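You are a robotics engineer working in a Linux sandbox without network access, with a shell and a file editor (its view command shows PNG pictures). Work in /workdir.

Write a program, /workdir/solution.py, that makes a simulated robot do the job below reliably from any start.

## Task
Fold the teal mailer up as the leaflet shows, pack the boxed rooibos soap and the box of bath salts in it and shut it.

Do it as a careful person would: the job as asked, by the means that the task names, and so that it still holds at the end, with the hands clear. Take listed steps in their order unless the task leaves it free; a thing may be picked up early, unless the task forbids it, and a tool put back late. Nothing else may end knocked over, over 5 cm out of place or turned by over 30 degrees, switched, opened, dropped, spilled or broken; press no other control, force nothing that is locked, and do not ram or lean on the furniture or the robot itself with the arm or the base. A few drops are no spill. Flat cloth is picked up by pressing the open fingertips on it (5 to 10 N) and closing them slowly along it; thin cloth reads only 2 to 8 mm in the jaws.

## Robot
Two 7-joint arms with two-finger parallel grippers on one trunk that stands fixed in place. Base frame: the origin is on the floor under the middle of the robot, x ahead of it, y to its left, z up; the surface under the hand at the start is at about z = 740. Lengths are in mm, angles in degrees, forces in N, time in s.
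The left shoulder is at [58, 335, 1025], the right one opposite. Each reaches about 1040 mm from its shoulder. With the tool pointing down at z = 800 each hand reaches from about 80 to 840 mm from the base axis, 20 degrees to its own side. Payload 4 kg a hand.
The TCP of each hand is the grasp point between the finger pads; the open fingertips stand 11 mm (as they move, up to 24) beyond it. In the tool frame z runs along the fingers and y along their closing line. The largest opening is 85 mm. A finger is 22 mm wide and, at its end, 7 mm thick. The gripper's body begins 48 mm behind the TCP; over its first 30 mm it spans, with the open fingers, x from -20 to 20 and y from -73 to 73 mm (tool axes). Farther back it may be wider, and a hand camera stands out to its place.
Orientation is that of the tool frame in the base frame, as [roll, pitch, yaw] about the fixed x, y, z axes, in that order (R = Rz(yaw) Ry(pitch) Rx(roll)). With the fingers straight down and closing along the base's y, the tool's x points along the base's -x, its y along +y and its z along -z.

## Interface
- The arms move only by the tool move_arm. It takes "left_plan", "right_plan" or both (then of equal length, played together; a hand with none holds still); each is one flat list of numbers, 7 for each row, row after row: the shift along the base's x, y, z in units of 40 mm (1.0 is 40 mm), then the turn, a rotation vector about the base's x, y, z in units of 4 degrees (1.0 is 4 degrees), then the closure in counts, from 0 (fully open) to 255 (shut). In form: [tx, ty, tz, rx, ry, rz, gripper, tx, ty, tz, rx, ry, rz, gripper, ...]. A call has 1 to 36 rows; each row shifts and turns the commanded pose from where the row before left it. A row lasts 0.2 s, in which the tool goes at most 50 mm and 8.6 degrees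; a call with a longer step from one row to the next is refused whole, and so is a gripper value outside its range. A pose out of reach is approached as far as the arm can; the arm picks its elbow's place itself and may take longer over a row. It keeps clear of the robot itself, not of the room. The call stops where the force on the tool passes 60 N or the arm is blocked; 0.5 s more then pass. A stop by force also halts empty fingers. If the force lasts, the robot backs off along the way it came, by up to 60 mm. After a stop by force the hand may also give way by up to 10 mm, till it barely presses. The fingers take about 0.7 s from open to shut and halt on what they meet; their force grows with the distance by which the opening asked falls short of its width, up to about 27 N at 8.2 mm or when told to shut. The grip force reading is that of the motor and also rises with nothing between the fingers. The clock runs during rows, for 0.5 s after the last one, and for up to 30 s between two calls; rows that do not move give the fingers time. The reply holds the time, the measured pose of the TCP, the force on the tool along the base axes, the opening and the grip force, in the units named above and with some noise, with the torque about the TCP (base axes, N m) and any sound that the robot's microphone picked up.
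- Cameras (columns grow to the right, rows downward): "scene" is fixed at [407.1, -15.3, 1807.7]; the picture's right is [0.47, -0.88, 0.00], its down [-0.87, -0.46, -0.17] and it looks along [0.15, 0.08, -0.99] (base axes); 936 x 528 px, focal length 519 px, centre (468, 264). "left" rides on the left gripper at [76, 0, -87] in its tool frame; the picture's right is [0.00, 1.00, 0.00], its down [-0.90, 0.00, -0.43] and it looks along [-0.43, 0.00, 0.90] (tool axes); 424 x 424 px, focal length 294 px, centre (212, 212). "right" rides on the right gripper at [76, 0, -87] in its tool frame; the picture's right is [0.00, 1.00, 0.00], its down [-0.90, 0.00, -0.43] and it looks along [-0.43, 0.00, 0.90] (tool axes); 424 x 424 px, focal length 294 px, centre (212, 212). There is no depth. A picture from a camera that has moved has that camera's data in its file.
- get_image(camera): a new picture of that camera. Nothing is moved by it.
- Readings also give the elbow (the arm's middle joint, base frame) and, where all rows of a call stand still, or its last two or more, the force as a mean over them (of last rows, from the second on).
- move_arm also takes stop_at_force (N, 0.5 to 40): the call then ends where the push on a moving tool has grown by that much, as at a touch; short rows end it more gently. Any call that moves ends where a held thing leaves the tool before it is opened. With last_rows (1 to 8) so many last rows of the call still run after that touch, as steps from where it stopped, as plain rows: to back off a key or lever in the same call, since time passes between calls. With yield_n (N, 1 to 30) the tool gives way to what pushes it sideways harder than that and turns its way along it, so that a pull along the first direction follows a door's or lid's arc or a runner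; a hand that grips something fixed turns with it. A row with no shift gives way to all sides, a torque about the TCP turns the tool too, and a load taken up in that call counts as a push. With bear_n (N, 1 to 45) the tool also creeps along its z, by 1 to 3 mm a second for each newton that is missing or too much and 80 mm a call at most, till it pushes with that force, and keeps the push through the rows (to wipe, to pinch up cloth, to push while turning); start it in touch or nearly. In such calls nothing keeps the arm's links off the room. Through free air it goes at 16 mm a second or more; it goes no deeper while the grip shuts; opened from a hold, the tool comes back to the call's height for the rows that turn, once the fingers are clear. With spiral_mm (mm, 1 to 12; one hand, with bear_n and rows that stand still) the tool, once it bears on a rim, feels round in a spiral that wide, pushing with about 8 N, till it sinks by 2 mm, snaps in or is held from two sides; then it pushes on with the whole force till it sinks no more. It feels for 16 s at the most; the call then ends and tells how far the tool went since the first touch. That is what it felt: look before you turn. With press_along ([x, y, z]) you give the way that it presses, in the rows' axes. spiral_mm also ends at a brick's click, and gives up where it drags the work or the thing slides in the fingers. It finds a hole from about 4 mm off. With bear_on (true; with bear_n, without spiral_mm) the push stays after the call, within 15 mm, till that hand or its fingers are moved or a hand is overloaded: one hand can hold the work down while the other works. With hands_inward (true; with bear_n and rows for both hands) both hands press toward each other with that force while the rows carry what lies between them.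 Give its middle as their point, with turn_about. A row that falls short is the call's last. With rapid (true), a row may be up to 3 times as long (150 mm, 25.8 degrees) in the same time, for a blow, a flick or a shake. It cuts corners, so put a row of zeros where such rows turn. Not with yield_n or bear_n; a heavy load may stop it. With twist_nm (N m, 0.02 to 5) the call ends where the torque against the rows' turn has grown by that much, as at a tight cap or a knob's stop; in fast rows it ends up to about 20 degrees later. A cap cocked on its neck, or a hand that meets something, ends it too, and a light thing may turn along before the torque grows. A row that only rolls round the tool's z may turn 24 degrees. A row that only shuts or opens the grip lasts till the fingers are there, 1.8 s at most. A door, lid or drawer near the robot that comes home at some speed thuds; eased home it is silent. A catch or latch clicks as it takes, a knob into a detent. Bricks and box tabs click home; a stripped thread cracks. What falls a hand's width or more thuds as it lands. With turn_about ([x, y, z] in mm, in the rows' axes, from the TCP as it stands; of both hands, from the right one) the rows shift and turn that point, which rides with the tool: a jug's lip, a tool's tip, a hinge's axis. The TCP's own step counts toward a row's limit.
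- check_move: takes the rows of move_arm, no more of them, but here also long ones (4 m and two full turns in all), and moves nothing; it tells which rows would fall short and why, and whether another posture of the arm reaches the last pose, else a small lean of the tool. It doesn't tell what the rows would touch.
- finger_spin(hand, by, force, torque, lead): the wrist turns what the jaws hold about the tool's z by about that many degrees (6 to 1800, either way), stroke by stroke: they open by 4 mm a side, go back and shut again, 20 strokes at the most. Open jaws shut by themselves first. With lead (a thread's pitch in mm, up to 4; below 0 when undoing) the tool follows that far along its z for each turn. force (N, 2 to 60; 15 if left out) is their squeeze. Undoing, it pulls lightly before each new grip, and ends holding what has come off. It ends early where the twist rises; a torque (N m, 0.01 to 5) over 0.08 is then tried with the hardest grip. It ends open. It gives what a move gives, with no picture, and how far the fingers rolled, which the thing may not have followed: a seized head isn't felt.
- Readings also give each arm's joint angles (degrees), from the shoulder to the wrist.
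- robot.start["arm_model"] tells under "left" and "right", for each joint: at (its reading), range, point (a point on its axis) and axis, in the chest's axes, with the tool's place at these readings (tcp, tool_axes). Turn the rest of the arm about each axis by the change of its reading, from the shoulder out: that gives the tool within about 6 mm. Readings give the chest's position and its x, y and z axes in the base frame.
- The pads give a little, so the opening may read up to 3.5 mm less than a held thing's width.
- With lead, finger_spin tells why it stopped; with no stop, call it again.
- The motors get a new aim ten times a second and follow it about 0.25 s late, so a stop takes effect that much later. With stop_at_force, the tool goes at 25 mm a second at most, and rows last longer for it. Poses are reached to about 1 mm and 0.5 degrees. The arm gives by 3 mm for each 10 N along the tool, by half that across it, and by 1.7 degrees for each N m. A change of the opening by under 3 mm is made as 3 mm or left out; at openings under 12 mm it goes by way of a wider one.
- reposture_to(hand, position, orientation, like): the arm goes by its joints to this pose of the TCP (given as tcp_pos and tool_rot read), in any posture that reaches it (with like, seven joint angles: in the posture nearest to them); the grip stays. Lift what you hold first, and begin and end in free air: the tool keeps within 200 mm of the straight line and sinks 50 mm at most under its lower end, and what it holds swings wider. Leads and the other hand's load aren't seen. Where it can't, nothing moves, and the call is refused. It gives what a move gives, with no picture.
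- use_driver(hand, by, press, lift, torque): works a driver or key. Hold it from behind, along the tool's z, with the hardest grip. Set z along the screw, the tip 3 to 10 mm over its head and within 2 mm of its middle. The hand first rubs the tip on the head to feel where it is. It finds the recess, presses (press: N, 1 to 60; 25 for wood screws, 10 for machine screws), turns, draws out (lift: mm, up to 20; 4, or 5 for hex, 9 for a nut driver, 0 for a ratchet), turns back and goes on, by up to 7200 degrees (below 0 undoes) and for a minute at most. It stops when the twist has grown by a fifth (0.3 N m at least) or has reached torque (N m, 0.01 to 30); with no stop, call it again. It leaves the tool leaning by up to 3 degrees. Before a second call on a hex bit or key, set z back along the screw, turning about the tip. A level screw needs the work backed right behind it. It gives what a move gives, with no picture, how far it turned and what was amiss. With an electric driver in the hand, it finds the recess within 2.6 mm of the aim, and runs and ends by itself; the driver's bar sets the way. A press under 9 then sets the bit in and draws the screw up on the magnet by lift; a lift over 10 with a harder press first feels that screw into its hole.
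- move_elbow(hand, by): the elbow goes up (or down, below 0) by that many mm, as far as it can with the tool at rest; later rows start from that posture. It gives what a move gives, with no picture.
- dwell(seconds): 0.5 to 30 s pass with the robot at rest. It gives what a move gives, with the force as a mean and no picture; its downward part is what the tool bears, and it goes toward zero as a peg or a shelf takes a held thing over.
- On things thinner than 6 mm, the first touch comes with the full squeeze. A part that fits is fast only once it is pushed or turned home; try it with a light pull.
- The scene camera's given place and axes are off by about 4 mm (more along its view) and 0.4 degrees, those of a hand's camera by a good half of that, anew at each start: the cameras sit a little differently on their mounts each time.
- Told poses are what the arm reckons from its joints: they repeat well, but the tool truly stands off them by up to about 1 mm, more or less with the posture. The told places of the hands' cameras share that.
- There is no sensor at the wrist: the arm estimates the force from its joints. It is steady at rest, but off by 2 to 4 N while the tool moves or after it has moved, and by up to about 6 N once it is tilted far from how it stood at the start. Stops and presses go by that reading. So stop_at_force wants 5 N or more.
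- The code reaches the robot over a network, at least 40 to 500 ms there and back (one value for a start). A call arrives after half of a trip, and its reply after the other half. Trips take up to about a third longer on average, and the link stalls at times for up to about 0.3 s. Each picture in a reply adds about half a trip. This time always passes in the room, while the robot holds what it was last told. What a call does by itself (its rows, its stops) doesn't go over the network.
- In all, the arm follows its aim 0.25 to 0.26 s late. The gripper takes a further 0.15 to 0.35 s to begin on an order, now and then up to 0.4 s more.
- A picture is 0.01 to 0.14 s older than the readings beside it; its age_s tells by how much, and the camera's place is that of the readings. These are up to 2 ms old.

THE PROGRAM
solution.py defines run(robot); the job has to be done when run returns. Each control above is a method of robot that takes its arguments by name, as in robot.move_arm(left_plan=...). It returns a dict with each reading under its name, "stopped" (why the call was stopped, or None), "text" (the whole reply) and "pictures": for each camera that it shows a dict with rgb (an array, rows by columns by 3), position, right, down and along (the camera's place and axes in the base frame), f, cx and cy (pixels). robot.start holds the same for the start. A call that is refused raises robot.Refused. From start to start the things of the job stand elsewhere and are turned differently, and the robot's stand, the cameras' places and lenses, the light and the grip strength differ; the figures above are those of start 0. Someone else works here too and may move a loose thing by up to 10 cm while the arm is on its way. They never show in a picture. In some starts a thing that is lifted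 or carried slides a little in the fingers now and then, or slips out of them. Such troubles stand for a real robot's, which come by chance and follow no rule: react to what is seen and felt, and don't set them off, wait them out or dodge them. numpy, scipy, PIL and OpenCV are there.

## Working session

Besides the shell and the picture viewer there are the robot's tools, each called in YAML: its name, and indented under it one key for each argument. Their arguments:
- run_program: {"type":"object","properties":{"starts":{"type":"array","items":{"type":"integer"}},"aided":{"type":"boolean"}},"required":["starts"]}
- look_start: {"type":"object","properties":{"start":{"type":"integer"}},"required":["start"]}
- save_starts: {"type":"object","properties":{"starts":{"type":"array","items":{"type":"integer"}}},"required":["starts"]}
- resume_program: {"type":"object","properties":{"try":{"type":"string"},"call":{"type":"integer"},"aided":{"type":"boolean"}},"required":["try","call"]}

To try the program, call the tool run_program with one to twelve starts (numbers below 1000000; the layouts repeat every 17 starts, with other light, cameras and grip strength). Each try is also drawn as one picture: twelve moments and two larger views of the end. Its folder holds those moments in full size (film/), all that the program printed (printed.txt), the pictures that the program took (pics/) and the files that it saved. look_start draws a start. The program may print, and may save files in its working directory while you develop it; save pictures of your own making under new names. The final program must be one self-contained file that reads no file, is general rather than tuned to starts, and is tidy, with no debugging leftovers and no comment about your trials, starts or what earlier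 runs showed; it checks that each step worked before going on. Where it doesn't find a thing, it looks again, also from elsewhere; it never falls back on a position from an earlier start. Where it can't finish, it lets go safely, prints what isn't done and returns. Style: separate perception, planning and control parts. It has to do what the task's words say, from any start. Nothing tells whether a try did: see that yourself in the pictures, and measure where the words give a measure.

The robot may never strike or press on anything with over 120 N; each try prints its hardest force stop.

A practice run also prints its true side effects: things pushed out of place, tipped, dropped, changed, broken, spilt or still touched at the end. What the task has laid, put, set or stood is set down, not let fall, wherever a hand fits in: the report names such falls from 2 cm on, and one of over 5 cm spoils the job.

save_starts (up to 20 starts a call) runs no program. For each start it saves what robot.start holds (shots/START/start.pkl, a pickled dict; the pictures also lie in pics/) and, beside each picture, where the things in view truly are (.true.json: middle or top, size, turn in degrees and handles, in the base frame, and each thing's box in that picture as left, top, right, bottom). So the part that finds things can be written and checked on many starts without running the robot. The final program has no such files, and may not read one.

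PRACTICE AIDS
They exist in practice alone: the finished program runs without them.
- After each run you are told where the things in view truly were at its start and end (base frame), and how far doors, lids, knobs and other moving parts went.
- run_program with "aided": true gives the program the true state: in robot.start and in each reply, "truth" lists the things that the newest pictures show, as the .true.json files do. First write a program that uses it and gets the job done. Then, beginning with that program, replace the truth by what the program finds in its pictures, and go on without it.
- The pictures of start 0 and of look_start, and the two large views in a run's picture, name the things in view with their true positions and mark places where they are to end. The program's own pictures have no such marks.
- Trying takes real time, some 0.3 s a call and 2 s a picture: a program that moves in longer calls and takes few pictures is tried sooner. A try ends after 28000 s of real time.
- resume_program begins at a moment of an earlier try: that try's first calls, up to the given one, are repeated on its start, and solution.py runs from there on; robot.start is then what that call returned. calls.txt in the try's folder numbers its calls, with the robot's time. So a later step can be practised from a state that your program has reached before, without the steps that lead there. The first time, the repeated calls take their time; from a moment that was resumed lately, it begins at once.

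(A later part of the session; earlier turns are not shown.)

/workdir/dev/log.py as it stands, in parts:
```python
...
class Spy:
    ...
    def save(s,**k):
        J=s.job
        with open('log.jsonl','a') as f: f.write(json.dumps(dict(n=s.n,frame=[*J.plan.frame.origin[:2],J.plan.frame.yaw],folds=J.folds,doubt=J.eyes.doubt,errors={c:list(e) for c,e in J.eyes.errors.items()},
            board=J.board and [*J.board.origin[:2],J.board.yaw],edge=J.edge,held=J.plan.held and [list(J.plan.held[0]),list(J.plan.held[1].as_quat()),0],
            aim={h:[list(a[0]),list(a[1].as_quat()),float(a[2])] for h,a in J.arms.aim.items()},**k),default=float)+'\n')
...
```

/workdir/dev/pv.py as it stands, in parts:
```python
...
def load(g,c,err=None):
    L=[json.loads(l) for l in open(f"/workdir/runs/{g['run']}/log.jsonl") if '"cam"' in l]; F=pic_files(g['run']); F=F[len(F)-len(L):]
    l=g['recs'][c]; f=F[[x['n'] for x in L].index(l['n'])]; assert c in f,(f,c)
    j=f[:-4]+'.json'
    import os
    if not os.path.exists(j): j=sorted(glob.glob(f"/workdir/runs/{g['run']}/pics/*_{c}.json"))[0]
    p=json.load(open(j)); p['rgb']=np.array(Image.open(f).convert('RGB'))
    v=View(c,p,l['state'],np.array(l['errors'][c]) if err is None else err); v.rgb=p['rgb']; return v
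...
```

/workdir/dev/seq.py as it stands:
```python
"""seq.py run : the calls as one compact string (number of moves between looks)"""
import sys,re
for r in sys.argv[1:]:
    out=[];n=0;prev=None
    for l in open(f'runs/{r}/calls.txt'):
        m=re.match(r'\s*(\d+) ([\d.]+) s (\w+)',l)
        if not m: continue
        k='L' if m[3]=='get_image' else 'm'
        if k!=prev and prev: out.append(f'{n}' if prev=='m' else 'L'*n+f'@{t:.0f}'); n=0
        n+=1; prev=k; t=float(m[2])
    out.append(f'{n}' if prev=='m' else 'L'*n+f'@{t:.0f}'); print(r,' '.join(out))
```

run_program:
  starts: [5102,5105,5107,5108,5110,5114]
  aided: false

```text
start 5102: the program ran to its end; ended at 496 s after 178 calls; force stops 0; side effects: none; picture: runs/093_start5102/film.png
truly, at the start (base frame, mm): teal mailer middle [593.0, 250.0, 741.0], turned -78.0 degrees; boxed rooibos soap middle [536.0, -72.0, 757.0], turned -121.0 degrees; teal mailer inside top [597.0, 251.0, 743.0], turned -78.0 degrees; box of bath salts middle [615.0, -119.0, 757.0], turned -121.0 degrees; teal mailer front wall middle [505.0, 232.0, 741.0], turned to 0.0 degrees (shut 90.0, open 0.0); teal mailer left front ear middle [482.0, 351.0, 741.0], turned to -0.0 degrees (shut 90.0, open 0.0); teal mailer left outer wall middle [567.0, 377.0, 741.0], turned to -0.0 degrees (shut 90.0, open 0.0); teal mailer left wall top middle [560.0, 411.0, 741.0], turned to 0.0 degrees (shut 90.0, open 0.0); teal mailer right front ear middle [530.0, 113.0, 741.0], turned to -0.0 degrees (shut 90.0, open 0.0); teal mailer left inner wall middle [554.0, 445.0, 741.0], turned to 0.0 degrees (shut 90.0, open 0.0); teal mailer back wall middle [682.0, 268.0, 741.0], turned to -0.0 degrees (shut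 90.0, open 0.0); teal mailer right outer wall middle [620.0, 123.0, 741.0], turned to -0.0 degrees (shut 90.0, open 0.0); teal mailer left back ear middle [657.0, 386.0, 741.0], turned to 0.0 degrees (shut 90.0, open 0.0); toiletries board middle [576.0, -95.0, 744.0], turned -121.0 degrees; teal mailer right wall top middle [627.0, 88.0, 741.0], turned to 0.0 degrees (shut 90.0, open 0.0); teal mailer right back ear middle [705.0, 149.0, 741.0], turned to 0.0 degrees (shut 90.0, open 0.0)
truly, at the end (base frame, mm): teal mailer middle [555.0, 142.0, 741.0], turned -90.0 degrees; toiletries board middle [576.0, -95.0, 744.0], turned -121.0 degrees; teal mailer right wall top middle [555.0, 47.0, 805.0], turned to 85.4 degrees (shut 90.0, open 0.0); teal mailer right outer wall middle [555.0, 43.0, 773.0], turned to 89.6 degrees (shut 90.0, open 0.0); teal mailer right lid wing middle [554.0, 55.0, 781.0], turned to 91.6 degrees (shut 90.0, open 0.0); teal mailer right inner wall middle [555.0, 50.0, 774.0], turned to 93.9 degrees (shut 90.0, open 0.0); teal mailer left wall top middle [556.0, 237.0, 805.0], turned to 90.2 degrees (shut 90.0, open 0.0); teal mailer left outer wall middle [556.0, 240.0, 773.0], turned to 89.6 degrees (shut 90.0, open 0.0); teal mailer left lid wing middle [556.0, 228.0, 781.0], turned to 90.8 degrees (shut 90.0, open 0.0); teal mailer left inner wall middle [556.0, 233.0, 773.0], turned to 89.2 degrees (shut 90.0, open 0.0); teal mailer back wall middle [614.0, 141.0, 773.0], turned to 91.1 degrees (shut 90.0, open 0.0); teal mailer lid middle [556.0, 142.0, 804.0], turned to 89.0 degrees (shut 90.0, open 0.0); teal mailer tuck flap middle [499.0, 142.0, 776.0], turned to 90.6 degrees (shut 90.0, open 0.0); teal mailer front wall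 middle [496.0, 142.0, 773.0], turned to 89.3 degrees (shut 90.0, open 0.0); mailer leaflet middle [1016.0, 142.0, 873.0], turned -80.0 degrees
truly, parts that move: teal mailer front wall turns from 90 (shut) to 0 (open) degrees: 0 at the start, 0 to 136.4 on the way, 89.3 at the end; teal mailer left front ear turns from 90 (shut) to 0 (open) degrees: -0 at the start, -2.8 to 145.4 on the way, 89.5 at the end; teal mailer left outer wall turns from 90 (shut) to 0 (open) degrees: -0 at the start, -0.3 to 90.5 on the way, 89.6 at the end; teal mailer left wall top turns from 90 (shut) to 0 (open) degrees: 0 at the start, -1.5 to 91.2 on the way, 90.2 at the end; teal mailer right front ear turns from 90 (shut) to 0 (open) degrees: -0 at the start, -2.8 to 147.3 on the way, 89.5 at the end; teal mailer left inner wall turns from 90 (shut) to 0 (open) degrees: 0 at the start, 0 to 127.9 on the way, 89.2 at the end; teal mailer back wall turns from 90 (shut) to 0 (open) degrees: -0 at the start, -0 to 134.9 on the way, 91.1 at the end; teal mailer right outer wall turns from 90 (shut) to 0 (open) degrees: -0 at the start, -0.1 to 90.5 on the way, 89.6 at the end
The mailer is folded, packed and shut.

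start 5105: the program ran to its end; ended at 532 s after 183 calls; force stops 0; side effects: none; picture: runs/093_start5105/film.png
truly, at the start (base frame, mm): teal mailer middle [560.0, 291.0, 741.0], turned -70.0 degrees; boxed rooibos soap middle [510.0, -98.0, 757.0], turned -107.0 degrees; teal mailer inside top [563.0, 292.0, 743.0], turned -70.0 degrees; box of bath salts middle [598.0, -125.0, 757.0], turned -107.0 degrees; teal mailer front wall middle [475.0, 260.0, 741.0], turned to 0.0 degrees (shut 90.0, open 0.0); teal mailer left front ear middle [435.0, 375.0, 741.0], turned to -0.0 degrees (shut 90.0, open 0.0); teal mailer left outer wall middle [516.0, 413.0, 741.0], turned to -0.0 degrees (shut 90.0, open 0.0); teal mailer right front ear middle [517.0, 146.0, 741.0], turned to -0.0 degrees (shut 90.0, open 0.0); teal mailer left wall top middle [504.0, 446.0, 741.0], turned to 0.0 degrees (shut 90.0, open 0.0); teal mailer right outer wall middle [603.0, 168.0, 741.0], turned to -0.0 degrees (shut 90.0, open 0.0); teal mailer back wall middle [645.0, 321.0, 741.0], turned to -0.0 degrees (shut 90.0, open 0.0); toiletries board middle [554.0, -112.0, 744.0], turned -107.0 degrees; teal mailer left inner wall middle [493.0, 478.0, 741.0], turned to 0.0 degrees (shut 90.0, open 0.0); teal mailer left back ear middle [603.0, 435.0, 741.0], turned to 0.0 degrees (shut 90.0, open 0.0); teal mailer right wall top middle [615.0, 135.0, 741.0], turned to 0.0 degrees (shut 90.0, open 0.0); teal mailer right back ear middle [684.0, 206.0, 741.0], turned to 0.0 degrees (shut 90.0, open 0.0)
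truly, at the end (base frame, mm): teal mailer middle [552.0, 134.0, 741.0], turned -89.0 degrees; teal mailer right wall top middle [553.0, 39.0, 805.0], turned to 84.7 degrees (shut 90.0, open 0.0); toiletries board middle [554.0, -112.0, 744.0], turned -107.0 degrees; teal mailer right outer wall middle [553.0, 35.0, 773.0], turned to 89.6 degrees (shut 90.0, open 0.0); teal mailer right lid wing middle [553.0, 48.0, 781.0], turned to 91.5 degrees (shut 90.0, open 0.0); teal mailer left wall top middle [551.0, 229.0, 805.0], turned to 88.9 degrees (shut 90.0, open 0.0); teal mailer left outer wall middle [551.0, 232.0, 773.0], turned to 89.6 degrees (shut 90.0, open 0.0); teal mailer left inner wall middle [551.0, 225.0, 774.0], turned to 90.5 degrees (shut 90.0, open 0.0); teal mailer back wall middle [611.0, 135.0, 773.0], turned to 90.9 degrees (shut 90.0, open 0.0); teal mailer lid middle [553.0, 134.0, 804.0], turned to 89.6 degrees (shut 90.0, open 0.0); teal mailer tuck flap middle [496.0, 133.0, 775.0], turned to 90.0 degrees (shut 90.0, open 0.0); teal mailer front wall middle [493.0, 133.0, 773.0], turned to 89.4 degrees (shut 90.0, open 0.0); mailer leaflet middle [975.0, 232.0, 873.0], turned -89.0 degrees
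truly, parts that move: teal mailer front wall turns from 90 (shut) to 0 (open) degrees: 0 at the start, -0.1 to 136.3 on the way, 89.4 at the end; teal mailer left front ear turns from 90 (shut) to 0 (open) degrees: -0 at the start, -2.7 to 149.4 on the way, 89.5 at the end; teal mailer left outer wall turns from 90 (shut) to 0 (open) degrees: -0 at the start, -0.4 to 90.5 on the way, 89.6 at the end; teal mailer right front ear turns from 90 (shut) to 0 (open) degrees: -0 at the start, -2.7 to 150.8 on the way, 89.5 at the end; teal mailer left wall top turns from 90 (shut) to 0 (open) degrees: 0 at the start, -1.5 to 89.7 on the way, 88.9 at the end; teal mailer right outer wall turns from 90 (shut) to 0 (open) degrees: -0 at the start, -0 to 90.5 on the way, 89.6 at the end; teal mailer back wall turns from 90 (shut) to 0 (open) degrees: -0 at the start, -0 to 135.5 on the way, 90.9 at the end; teal mailer left inner wall turns from 90 (shut) to 0 (open) degrees: 0 at the start, 0 to 127.7 on the way, 90.5 at the end
The mailer is folded, packed and shut.

start 5107: the program ran to its end; ended at 469 s after 188 calls; force stops 0; side effects: none; picture: runs/093_start5107/film.png
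truly, at the start (base frame, mm): teal mailer middle [527.0, 126.0, 741.0], turned -60.0 degrees; boxed rooibos soap middle [575.0, -298.0, 757.0], turned 67.0 degrees; teal mailer inside top [531.0, 128.0, 743.0], turned -60.0 degrees; box of bath salts middle [490.0, -263.0, 757.0], turned 67.0 degrees; teal mailer left outer wall middle [462.0, 238.0, 741.0], turned to -0.0 degrees (shut 90.0, open 0.0); teal mailer back wall middle [606.0, 171.0, 741.0], turned to -0.0 degrees (shut 90.0, open 0.0); teal mailer left back ear middle [543.0, 275.0, 741.0], turned to 0.0 degrees (shut 90.0, open 0.0); teal mailer left wall top middle [444.0, 268.0, 741.0], turned to 0.0 degrees (shut 90.0, open 0.0); teal mailer front wall middle [449.0, 80.0, 741.0], turned to 0.0 degrees (shut 90.0, open 0.0); teal mailer left front ear middle [389.0, 186.0, 741.0], turned to -0.0 degrees (shut 90.0, open 0.0); toiletries board middle [532.0, -280.0, 744.0], turned 67.0 degrees; teal mailer left inner wall middle [427.0, 298.0, 741.0], turned to 0.0 degrees (shut 90.0, open 0.0); teal mailer lid middle [682.0, 216.0, 741.0], turned to -0.0 degrees (shut 90.0, open 0.0); teal mailer left lid wing middle [627.0, 312.0, 741.0], turned to 0.0 degrees (shut 90.0, open 0.0); teal mailer right outer wall middle [593.0, 13.0, 741.0], turned to -0.0 degrees (shut 90.0, open 0.0); teal mailer right back ear middle [665.0, 66.0, 741.0], turned to 0.0 degrees (shut 90.0, open 0.0)
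truly, at the end (base frame, mm): teal mailer middle [558.0, 133.0, 741.0], turned -90.0 degrees; teal mailer right wall top middle [559.0, 38.0, 805.0], turned to 88.9 degrees (shut 90.0, open 0.0); teal mailer right outer wall middle [559.0, 35.0, 773.0], turned to 89.6 degrees (shut 90.0, open 0.0); teal mailer right lid wing middle [558.0, 46.0, 781.0], turned to 90.5 degrees (shut 90.0, open 0.0); teal mailer left wall top middle [558.0, 228.0, 804.0], turned to 92.4 degrees (shut 90.0, open 0.0); teal mailer left outer wall middle [558.0, 232.0, 773.0], turned to 89.6 degrees (shut 90.0, open 0.0); teal mailer left inner wall middle [558.0, 225.0, 773.0], turned to 86.9 degrees (shut 90.0, open 0.0); teal mailer back wall middle [617.0, 133.0, 773.0], turned to 91.1 degrees (shut 90.0, open 0.0); teal mailer lid middle [559.0, 133.0, 804.0], turned to 89.3 degrees (shut 90.0, open 0.0); teal mailer tuck flap middle [502.0, 133.0, 776.0], turned to 90.4 degrees (shut 90.0, open 0.0); teal mailer front wall middle [499.0, 133.0, 773.0], turned to 89.3 degrees (shut 90.0, open 0.0); toiletries board middle [532.0, -280.0, 744.0], turned 67.0 degrees; mailer leaflet middle [937.0, -3.0, 873.0], turned -91.0 degrees; small orange t-shirt middle [862.0, 446.0, 773.0], its own corners (two of the hem, then the upper outer ends) [[797.0, 440.0, 741.0], [845.0, 443.0, 741.0], [895.0, 346.0, 741.0], [808.0, 519.0, 741.0]], the middle of its top edge [942.0, 433.0, 742.0], 19% lying open
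truly, parts that move: teal mailer left outer wall turns from 90 (shut) to 0 (open) degrees: -0 at the start, -0 to 90.5 on the way, 89.6 at the end; teal mailer back wall turns from 90 (shut) to 0 (open) degrees: -0 at the start, -0 to 134.7 on the way, 91.1 at the end; teal mailer left back ear turns from 90 (shut) to 0 (open) degrees: 0 at the start, -1.4 to 145 on the way, 89.5 at the end; teal mailer left wall top turns from 90 (shut) to 0 (open) degrees: 0 at the start, -1.4 to 94.4 on the way, 92.4 at the end; teal mailer front wall turns from 90 (shut) to 0 (open) degrees: 0 at the start, 0 to 136.9 on the way, 89.3 at the end; teal mailer left front ear turns from 90 (shut) to 0 (open) degrees: -0 at the start, -3.3 to 144.8 on the way, 89.5 at the end; teal mailer left inner wall turns from 90 (shut) to 0 (open) degrees: 0 at the start, 0 to 128.4 on the way, 86.9 at the end; teal mailer lid turns from 90 (shut) to 0 (open) degrees: -0 at the start, -28.4 to 94.4 on the way, 89.3 at the end
The mailer is folded, packed and shut.

start 5108: the program ran to its end; ended at 454 s after 172 calls; force stops 0; side effects: none; picture: runs/093_start5108/film.png
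truly, at the start (base frame, mm): teal mailer middle [611.0, 172.0, 741.0], turned -33.0 degrees; boxed rooibos soap middle [644.0, -368.0, 757.0], turned 48.0 degrees; teal mailer inside top [613.0, 175.0, 743.0], turned -33.0 degrees; box of bath salts middle [576.0, -307.0, 757.0], turned 48.0 degrees; teal mailer left front ear middle [461.0, 162.0, 741.0], turned to -0.0 degrees (shut 90.0, open 0.0); teal mailer left outer wall middle [502.0, 242.0, 741.0], turned to -0.0 degrees (shut 90.0, open 0.0); teal mailer front wall middle [563.0, 96.0, 741.0], turned to 0.0 degrees (shut 90.0, open 0.0); teal mailer left wall top middle [473.0, 261.0, 741.0], turned to 0.0 degrees (shut 90.0, open 0.0); teal mailer left inner wall middle [444.0, 279.0, 741.0], turned to 0.0 degrees (shut 90.0, open 0.0); teal mailer left back ear middle [557.0, 312.0, 741.0], turned to 0.0 degrees (shut 90.0, open 0.0); teal mailer back wall middle [660.0, 248.0, 741.0], turned to -0.0 degrees (shut 90.0, open 0.0); teal mailer right front ear middle [665.0, 31.0, 741.0], turned to -0.0 degrees (shut 90.0, open 0.0); teal mailer right outer wall middle [721.0, 101.0, 741.0], turned to -0.0 degrees (shut 90.0, open 0.0); teal mailer left lid wing middle [616.0, 383.0, 741.0], turned to 0.0 degrees (shut 90.0, open 0.0); teal mailer right back ear middle [761.0, 181.0, 741.0], turned to 0.0 degrees (shut 90.0, open 0.0); teal mailer lid middle [708.0, 323.0, 741.0], turned to -0.0 degrees (shut 90.0, open 0.0)
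truly, at the end (base frame, mm): teal mailer right wall top middle [555.0, 41.0, 805.0], turned to 89.3 degrees (shut 90.0, open 0.0); teal mailer right outer wall middle [555.0, 37.0, 773.0], turned to 89.6 degrees (shut 90.0, open 0.0); teal mailer left wall top middle [555.0, 231.0, 804.0], turned to 90.7 degrees (shut 90.0, open 0.0); teal mailer right lid wing middle [555.0, 49.0, 781.0], turned to 90.7 degrees (shut 90.0, open 0.0); teal mailer left outer wall middle [555.0, 234.0, 773.0], turned to 89.6 degrees (shut 90.0, open 0.0); teal mailer left inner wall middle [555.0, 227.0, 773.0], turned to 88.6 degrees (shut 90.0, open 0.0); teal mailer back wall middle [613.0, 136.0, 773.0], turned to 91.1 degrees (shut 90.0, open 0.0); teal mailer lid middle [555.0, 136.0, 804.0], turned to 89.3 degrees (shut 90.0, open 0.0); teal mailer tuck flap middle [499.0, 136.0, 776.0], turned to 90.4 degrees (shut 90.0, open 0.0); teal mailer front wall middle [496.0, 136.0, 773.0], turned to 89.3 degrees (shut 90.0, open 0.0); toiletries board middle [610.0, -337.0, 744.0], turned 48.0 degrees; mailer leaflet middle [1035.0, 103.0, 873.0], turned -79.0 degrees
truly, parts that move: teal mailer left front ear turns from 90 (shut) to 0 (open) degrees: -0 at the start, -4.1 to 148.2 on the way, 89.5 at the end; teal mailer left outer wall turns from 90 (shut) to 0 (open) degrees: -0 at the start, -0.1 to 90.5 on the way, 89.6 at the end; teal mailer front wall turns from 90 (shut) to 0 (open) degrees: 0 at the start, 0 to 137.2 on the way, 89.3 at the end; teal mailer left wall top turns from 90 (shut) to 0 (open) degrees: 0 at the start, -1.5 to 92.9 on the way, 90.7 at the end; teal mailer left inner wall turns from 90 (shut) to 0 (open) degrees: 0 at the start, 0 to 130.6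 on the way, 88.6 at the end; teal mailer left back ear turns from 90 (shut) to 0 (open) degrees: 0 at the start, -2.2 to 149.8 on the way, 89.5 at the end; teal mailer back wall turns from 90 (shut) to 0 (open) degrees: -0 at the start, -0 to 135.8 on the way, 91.1 at the end; teal mailer right front ear turns from 90 (shut) to 0 (open) degrees: -0 at the start, -4.1 to 147.1 on the way, 89.5 at the end
The mailer is folded, packed and shut.

start 5110: the program ran to its end; ended at 502 s after 172 calls; force stops 0; side effects: none; picture: runs/093_start5110/film.png
truly, at the start (base frame, mm): teal mailer middle [509.0, 133.0, 741.0], turned -64.0 degrees; boxed rooibos soap middle [573.0, -301.0, 757.0], turned 93.0 degrees; teal mailer inside top [513.0, 135.0, 743.0], turned -64.0 degrees; box of bath salts middle [482.0, -305.0, 757.0], turned 93.0 degrees; toiletries board middle [527.0, -303.0, 744.0], turned 93.0 degrees; teal mailer left outer wall middle [453.0, 250.0, 741.0], turned to -0.0 degrees (shut 90.0, open 0.0); teal mailer left back ear middle [537.0, 281.0, 741.0], turned to 0.0 degrees (shut 90.0, open 0.0); teal mailer left wall top middle [438.0, 282.0, 741.0], turned to 0.0 degrees (shut 90.0, open 0.0); teal mailer back wall middle [591.0, 173.0, 741.0], turned to -0.0 degrees (shut 90.0, open 0.0); teal mailer left inner wall middle [423.0, 313.0, 741.0], turned to 0.0 degrees (shut 90.0, open 0.0); teal mailer left front ear middle [376.0, 204.0, 741.0], turned to -0.0 degrees (shut 90.0, open 0.0); teal mailer front wall middle [428.0, 94.0, 741.0], turned to 0.0 degrees (shut 90.0, open 0.0); teal mailer left lid wing middle [624.0, 311.0, 741.0], turned to 0.0 degrees (shut 90.0, open 0.0); teal mailer lid middle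 [671.0, 211.0, 741.0], turned to -0.0 degrees (shut 90.0, open 0.0); teal mailer right back ear middle [642.0, 63.0, 741.0], turned to 0.0 degrees (shut 90.0, open 0.0); teal mailer right outer wall middle [566.0, 16.0, 741.0], turned to -0.0 degrees (shut 90.0, open 0.0)
truly, at the end (base frame, mm): teal mailer middle [552.0, 130.0, 741.0], turned -90.0 degrees; teal mailer right wall top middle [553.0, 35.0, 805.0], turned to 87.6 degrees (shut 90.0, open 0.0); teal mailer right outer wall middle [553.0, 32.0, 773.0], turned to 89.6 degrees (shut 90.0, open 0.0); teal mailer right lid wing middle [553.0, 44.0, 780.0], turned to 91.5 degrees (shut 90.0, open 0.0); teal mailer left wall top middle [552.0, 226.0, 804.0], turned to 92.0 degrees (shut 90.0, open 0.0); teal mailer left outer wall middle [552.0, 229.0, 773.0], turned to 89.6 degrees (shut 90.0, open 0.0); teal mailer left inner wall middle [552.0, 222.0, 773.0], turned to 87.3 degrees (shut 90.0, open 0.0); teal mailer back wall middle [611.0, 131.0, 773.0], turned to 90.9 degrees (shut 90.0, open 0.0); teal mailer lid middle [553.0, 130.0, 804.0], turned to 89.9 degrees (shut 90.0, open 0.0); teal mailer tuck flap middle [496.0, 130.0, 775.0], turned to 89.8 degrees (shut 90.0, open 0.0); teal mailer front wall middle [493.0, 130.0, 773.0], turned to 89.4 degrees (shut 90.0, open 0.0); mailer leaflet middle [911.0, 50.0, 873.0], turned -94.0 degrees; toiletries board middle [528.0, -303.0, 744.0], turned 93.0 degrees; small orange t-shirt middle [862.0, 496.0, 773.0], its own corners (two of the hem, then the upper outer ends) [[797.0, 490.0, 741.0], [845.0, 493.0, 741.0], [895.0, 396.0, 741.0], [808.0, 569.0, 741.0]], the middle of its top edge [942.0, 483.0, 742.0], 19% lying open
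truly, parts that move: teal mailer left outer wall turns from 90 (shut) to 0 (open) degrees: -0 at the start, -0.1 to 90.5 on the way, 89.6 at the end; teal mailer left back ear turns from 90 (shut) to 0 (open) degrees: 0 at the start, -1.2 to 151.3 on the way, 89.5 at the end; teal mailer left wall top turns from 90 (shut) to 0 (open) degrees: 0 at the start, -1.6 to 93.2 on the way, 92 at the end; teal mailer back wall turns from 90 (shut) to 0 (open) degrees: -0 at the start, -0 to 135.1 on the way, 90.9 at the end; teal mailer left inner wall turns from 90 (shut) to 0 (open) degrees: 0 at the start, 0 to 130 on the way, 87.3 at the end; teal mailer left front ear turns from 90 (shut) to 0 (open) degrees: -0 at the start, -3.4 to 148.2 on the way, 89.5 at the end; teal mailer front wall turns from 90 (shut) to 0 (open) degrees: 0 at the start, 0 to 137 on the way, 89.4 at the end; teal mailer left lid wing turns from 90 (shut) to 0 (open) degrees: 0 at the start, -0.6 to 156.7 on the way, 90 at the end
The mailer is folded, packed and shut.

start 5114: the program ran to its end; ended at 462 s after 172 calls; force stops 0; side effects: none; picture: runs/093_start5114/film.png
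truly, at the start (base frame, mm): teal mailer middle [593.0, 163.0, 741.0], turned -116.0 degrees; boxed rooibos soap middle [484.0, -238.0, 757.0], turned -84.0 degrees; teal mailer inside top [596.0, 161.0, 743.0], turned -116.0 degrees; box of bath salts middle [576.0, -229.0, 757.0], turned -84.0 degrees; teal mailer front wall middle [511.0, 202.0, 741.0], turned to 0.0 degrees (shut 90.0, open 0.0); teal mailer right front ear middle [460.0, 92.0, 741.0], turned to -0.0 degrees (shut 90.0, open 0.0); teal mailer left front ear middle [565.0, 311.0, 741.0], turned to -0.0 degrees (shut 90.0, open 0.0); teal mailer right outer wall middle [536.0, 46.0, 741.0], turned to -0.0 degrees (shut 90.0, open 0.0); teal mailer left outer wall middle [649.0, 280.0, 741.0], turned to -0.0 degrees (shut 90.0, open 0.0); teal mailer back wall middle [674.0, 123.0, 741.0], turned to -0.0 degrees (shut 90.0, open 0.0); teal mailer right wall top middle [521.0, 14.0, 741.0], turned to 0.0 degrees (shut 90.0, open 0.0); teal mailer left wall top middle [664.0, 311.0, 741.0], turned to 0.0 degrees (shut 90.0, open 0.0); toiletries board middle [530.0, -234.0, 744.0], turned -84.0 degrees; teal mailer right inner wall middle [506.0, -17.0, 741.0], turned to 0.0 degrees (shut 90.0, open 0.0); teal mailer right back ear middle [620.0, 15.0, 741.0], turned to 0.0 degrees (shut 90.0, open 0.0); teal mailer left back ear middle [725.0, 233.0, 741.0], turned to 0.0 degrees (shut 90.0, open 0.0)
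truly, at the end (base frame, mm): teal mailer middle [553.0, 138.0, 741.0], turned -90.0 degrees; teal mailer right wall top middle [552.0, 43.0, 805.0], turned to 90.1 degrees (shut 90.0, open 0.0); teal mailer right outer wall middle [552.0, 40.0, 773.0], turned to 89.6 degrees (shut 90.0, open 0.0); teal mailer left wall top middle [553.0, 233.0, 804.0], turned to 91.0 degrees (shut 90.0, open 0.0); teal mailer right lid wing middle [552.0, 51.0, 780.0], turned to 89.7 degrees (shut 90.0, open 0.0); teal mailer right inner wall middle [552.0, 47.0, 773.0], turned to 89.2 degrees (shut 90.0, open 0.0); teal mailer left outer wall middle [553.0, 237.0, 773.0], turned to 89.6 degrees (shut 90.0, open 0.0); teal mailer left lid wing middle [553.0, 224.0, 780.0], turned to 93.4 degrees (shut 90.0, open 0.0); teal mailer left inner wall middle [553.0, 230.0, 773.0], turned to 88.4 degrees (shut 90.0, open 0.0); teal mailer back wall middle [611.0, 138.0, 773.0], turned to 91.1 degrees (shut 90.0, open 0.0); teal mailer lid middle [553.0, 138.0, 804.0], turned to 89.6 degrees (shut 90.0, open 0.0); toiletries board middle [530.0, -234.0, 744.0], turned -84.0 degrees; teal mailer tuck flap middle [496.0, 138.0, 775.0], turned to 90.0 degrees (shut 90.0, open 0.0); teal mailer front wall middle [493.0, 138.0, 773.0], turned to 89.2 degrees (shut 90.0, open 0.0); mailer leaflet middle [1029.0, 156.0, 873.0], turned -90.0 degrees
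truly, parts that move: teal mailer front wall turns from 90 (shut) to 0 (open) degrees: 0 at the start, 0 to 136.9 on the way, 89.2 at the end; teal mailer right front ear turns from 90 (shut) to 0 (open) degrees: -0 at the start, -3.7 to 148.3 on the way, 89.5 at the end; teal mailer left front ear turns from 90 (shut) to 0 (open) degrees: -0 at the start, -3.7 to 146.7 on the way, 89.5 at the end; teal mailer right outer wall turns from 90 (shut) to 0 (open) degrees: -0 at the start, -0.1 to 90.5 on the way, 89.6 at the end; teal mailer left outer wall turns from 90 (shut) to 0 (open) degrees: -0 at the start, -0.1 to 90.5 on the way, 89.6 at the end; teal mailer back wall turns from 90 (shut) to 0 (open) degrees: -0 at the start, -0 to 135 on the way, 91.1 at the end; teal mailer right wall top turns from 90 (shut) to 0 (open) degrees: 0 at the start, -1.5 to 92.6 on the way, 90.1 at the end; teal mailer left wall top turns from 90 (shut) to 0 (open) degrees: 0 at the start, -1.7 to 92.3 on the way, 91 at the end
The mailer is folded, packed and shut.
```

```bash
cd /workdir && cat > dev/inside.py <<'E'
"""montage: scene after packing (before the lid) and last scene picture, per run"""
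import sys,glob,json
from PIL import Image,ImageDraw
R=sys.argv[1:]; m=Image.new('RGB',(260*len(R),520))
for i,r in enumerate(R):
    S=sorted(glob.glob(f'runs/{r}/pics/*_scene.png'))
    for j,p in enumerate((S[-4],S[-1])):
        im=Image.open(p).convert('RGB').crop((370,170,510,310)).resize((260,260),Image.LANCZOS)
        ImageDraw.Draw(im).text((4,4),r[4:]+' '+p.split('/')[-1][:3],fill='red'); m.paste(im,(260*i,260*j))
m.save('tmp/m1.png')
E
python3 dev/inside.py $(ls runs | grep ^093); python3 dev/seq.py $(ls runs | grep ^093) | cut -c1-400; grep -c . runs/093*/printed.txt
```

```text
093_start5102 2 LLL@13 3 LLL@22 7 LLLLL@52 11 LL@98 4 LL@117 8 LL@152 8 LL@183 13 LLL@240 15 LL@290 11 L@330 1 L@333 3 L@340 1 LLL@346 1 L@351 6 L@366 1 L@369 3 L@376 1 LLL@382 1 L@386 3 L@396 3 LLL@402 11 LL@444 5 LL@466 7 LLL@496
093_start5105 1 LLL@6 3 LLL@16 7 LLLLL@48 11 LL@96 4 LL@115 8 LL@147 8 LL@179 19 LLL@260 16 LL@315 11 L@356 1 L@360 3 L@367 1 LLL@373 1 L@378 6 L@393 1 L@398 3 L@406 1 LLL@413 1 L@418 5 LLL@433 11 LL@477 5 LL@499 8 LLL@531
093_start5107 1 LLL@5 3 LLL@15 1 LLL@17 3 LLL@24 7 LLLLL@51 11 LL@95 4 LL@115 8 LL@147 8 LL@175 15 LLL@224 16 LL@274 11 L@316 1 L@319 3 L@326 1 LLL@330 1 L@335 6 L@349 1 L@352 3 L@358 1 LLL@363 1 L@367 5 LLL@380 11 LL@420 5 LL@440 7 LLL@468
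093_start5108 1 LLL@6 3 LLL@16 7 LLLLL@43 11 LL@87 4 LL@107 8 LL@135 8 LL@165 12 LLL@213 15 LL@261 9 L@298 1 L@302 3 L@310 1 LLL@315 1 L@318 6 L@332 1 L@336 3 L@342 1 LLL@347 1 L@350 5 LLL@364 11 LL@405 5 LL@426 7 LLL@454
093_start5110 1 LLL@6 3 LLL@16 7 LLLLL@46 11 LL@93 4 LL@114 8 LL@148 8 LL@181 12 LLL@230 15 LL@284 9 L@324 1 L@327 3 L@335 1 LLL@341 1 L@345 6 L@364 1 L@368 3 L@376 1 LLL@381 1 L@386 5 LLL@400 11 LL@446 5 LL@470 7 LLL@502
093_start5114 1 LLL@5 3 LLL@15 7 LLLLL@44 11 LL@90 4 LL@109 8 LL@141 8 LL@172 12 LLL@218 15 LL@269 9 L@306 1 L@309 3 L@316 1 LLL@321 1 L@325 6 L@339 1 L@342 3 L@349 1 LLL@354 1 L@358 5 LLL@371 11 LL@412 5 LL@433 7 LLL@462
runs/093_start5102/printed.txt:1
runs/093_start5105/printed.txt:1
runs/093_start5107/printed.txt:1
runs/093_start5108/printed.txt:1
runs/093_start5110/printed.txt:1
runs/093_start5114/printed.txt:1
```

View /workdir/tmp/m1.png

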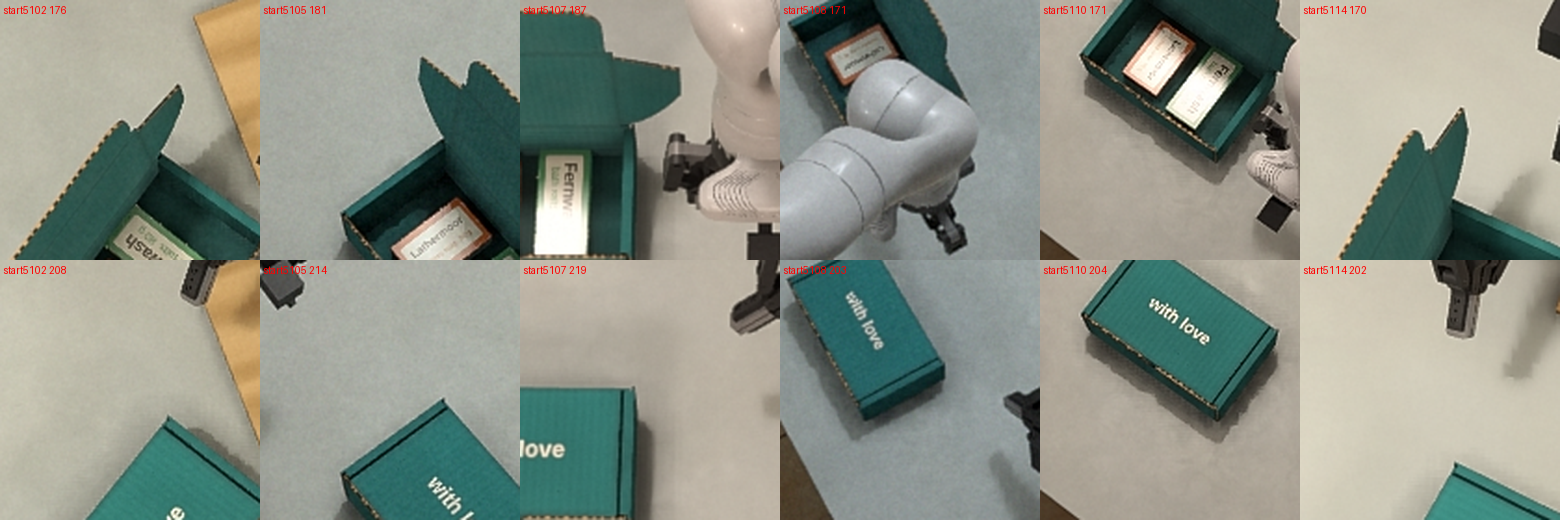

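```bash
cd /workdir && cat runs/093_start5102/pics/000_scene.json | head -c 600; echo; cat > dev/inside.py <<'E'
"""montage: scene after packing (before the lid), the hand's picture of it, and last scene picture, per run"""
import sys,glob,json,numpy as np
from PIL import Image,ImageDraw
R=sys.argv[1:]; m=Image.new('RGB',(250*len(R),750))
for i,r in enumerate(R):
    S=sorted(glob.glob(f'runs/{r}/pics/*_scene.png')); c=json.load(open(S[0][:-3]+'json'))
    d=np.array([553,137,770.])-c['position']; z=d@c['along']; u,v=c['cx']+c['f']*(d@c['right'])/z,c['cy']+c['f']*(d@c['down'])/z; h=150*c['f']/z
    for j,p in enumerate((S[-4],S[-2],S[-1])):
        im=Image.open(p).convert('RGB').crop(tuple(map(int,(u-h,v-h,u+h,v+h)))).resize((250,250),Image.LANCZOS)
        ImageDraw.Draw(im).text((4,4),r[4:]+' '+p.split('/')[-1][:3],fill='red'); m.paste(im,(250*i,250*j))
m.save('tmp/m1.png')
E
python3 dev/inside.py $(ls runs | grep ^093)
```

```text
{"position": [496.0, 176.5, 1792.6], "right": [-0.7881, -0.6156, 0.0], "down": [-0.6074, 0.7775, -0.1627], "along": [0.1002, -0.1282, -0.9867], "f": 614.6, "cx": 468.0, "cy": 264.0, "age_s": 0.093}
```

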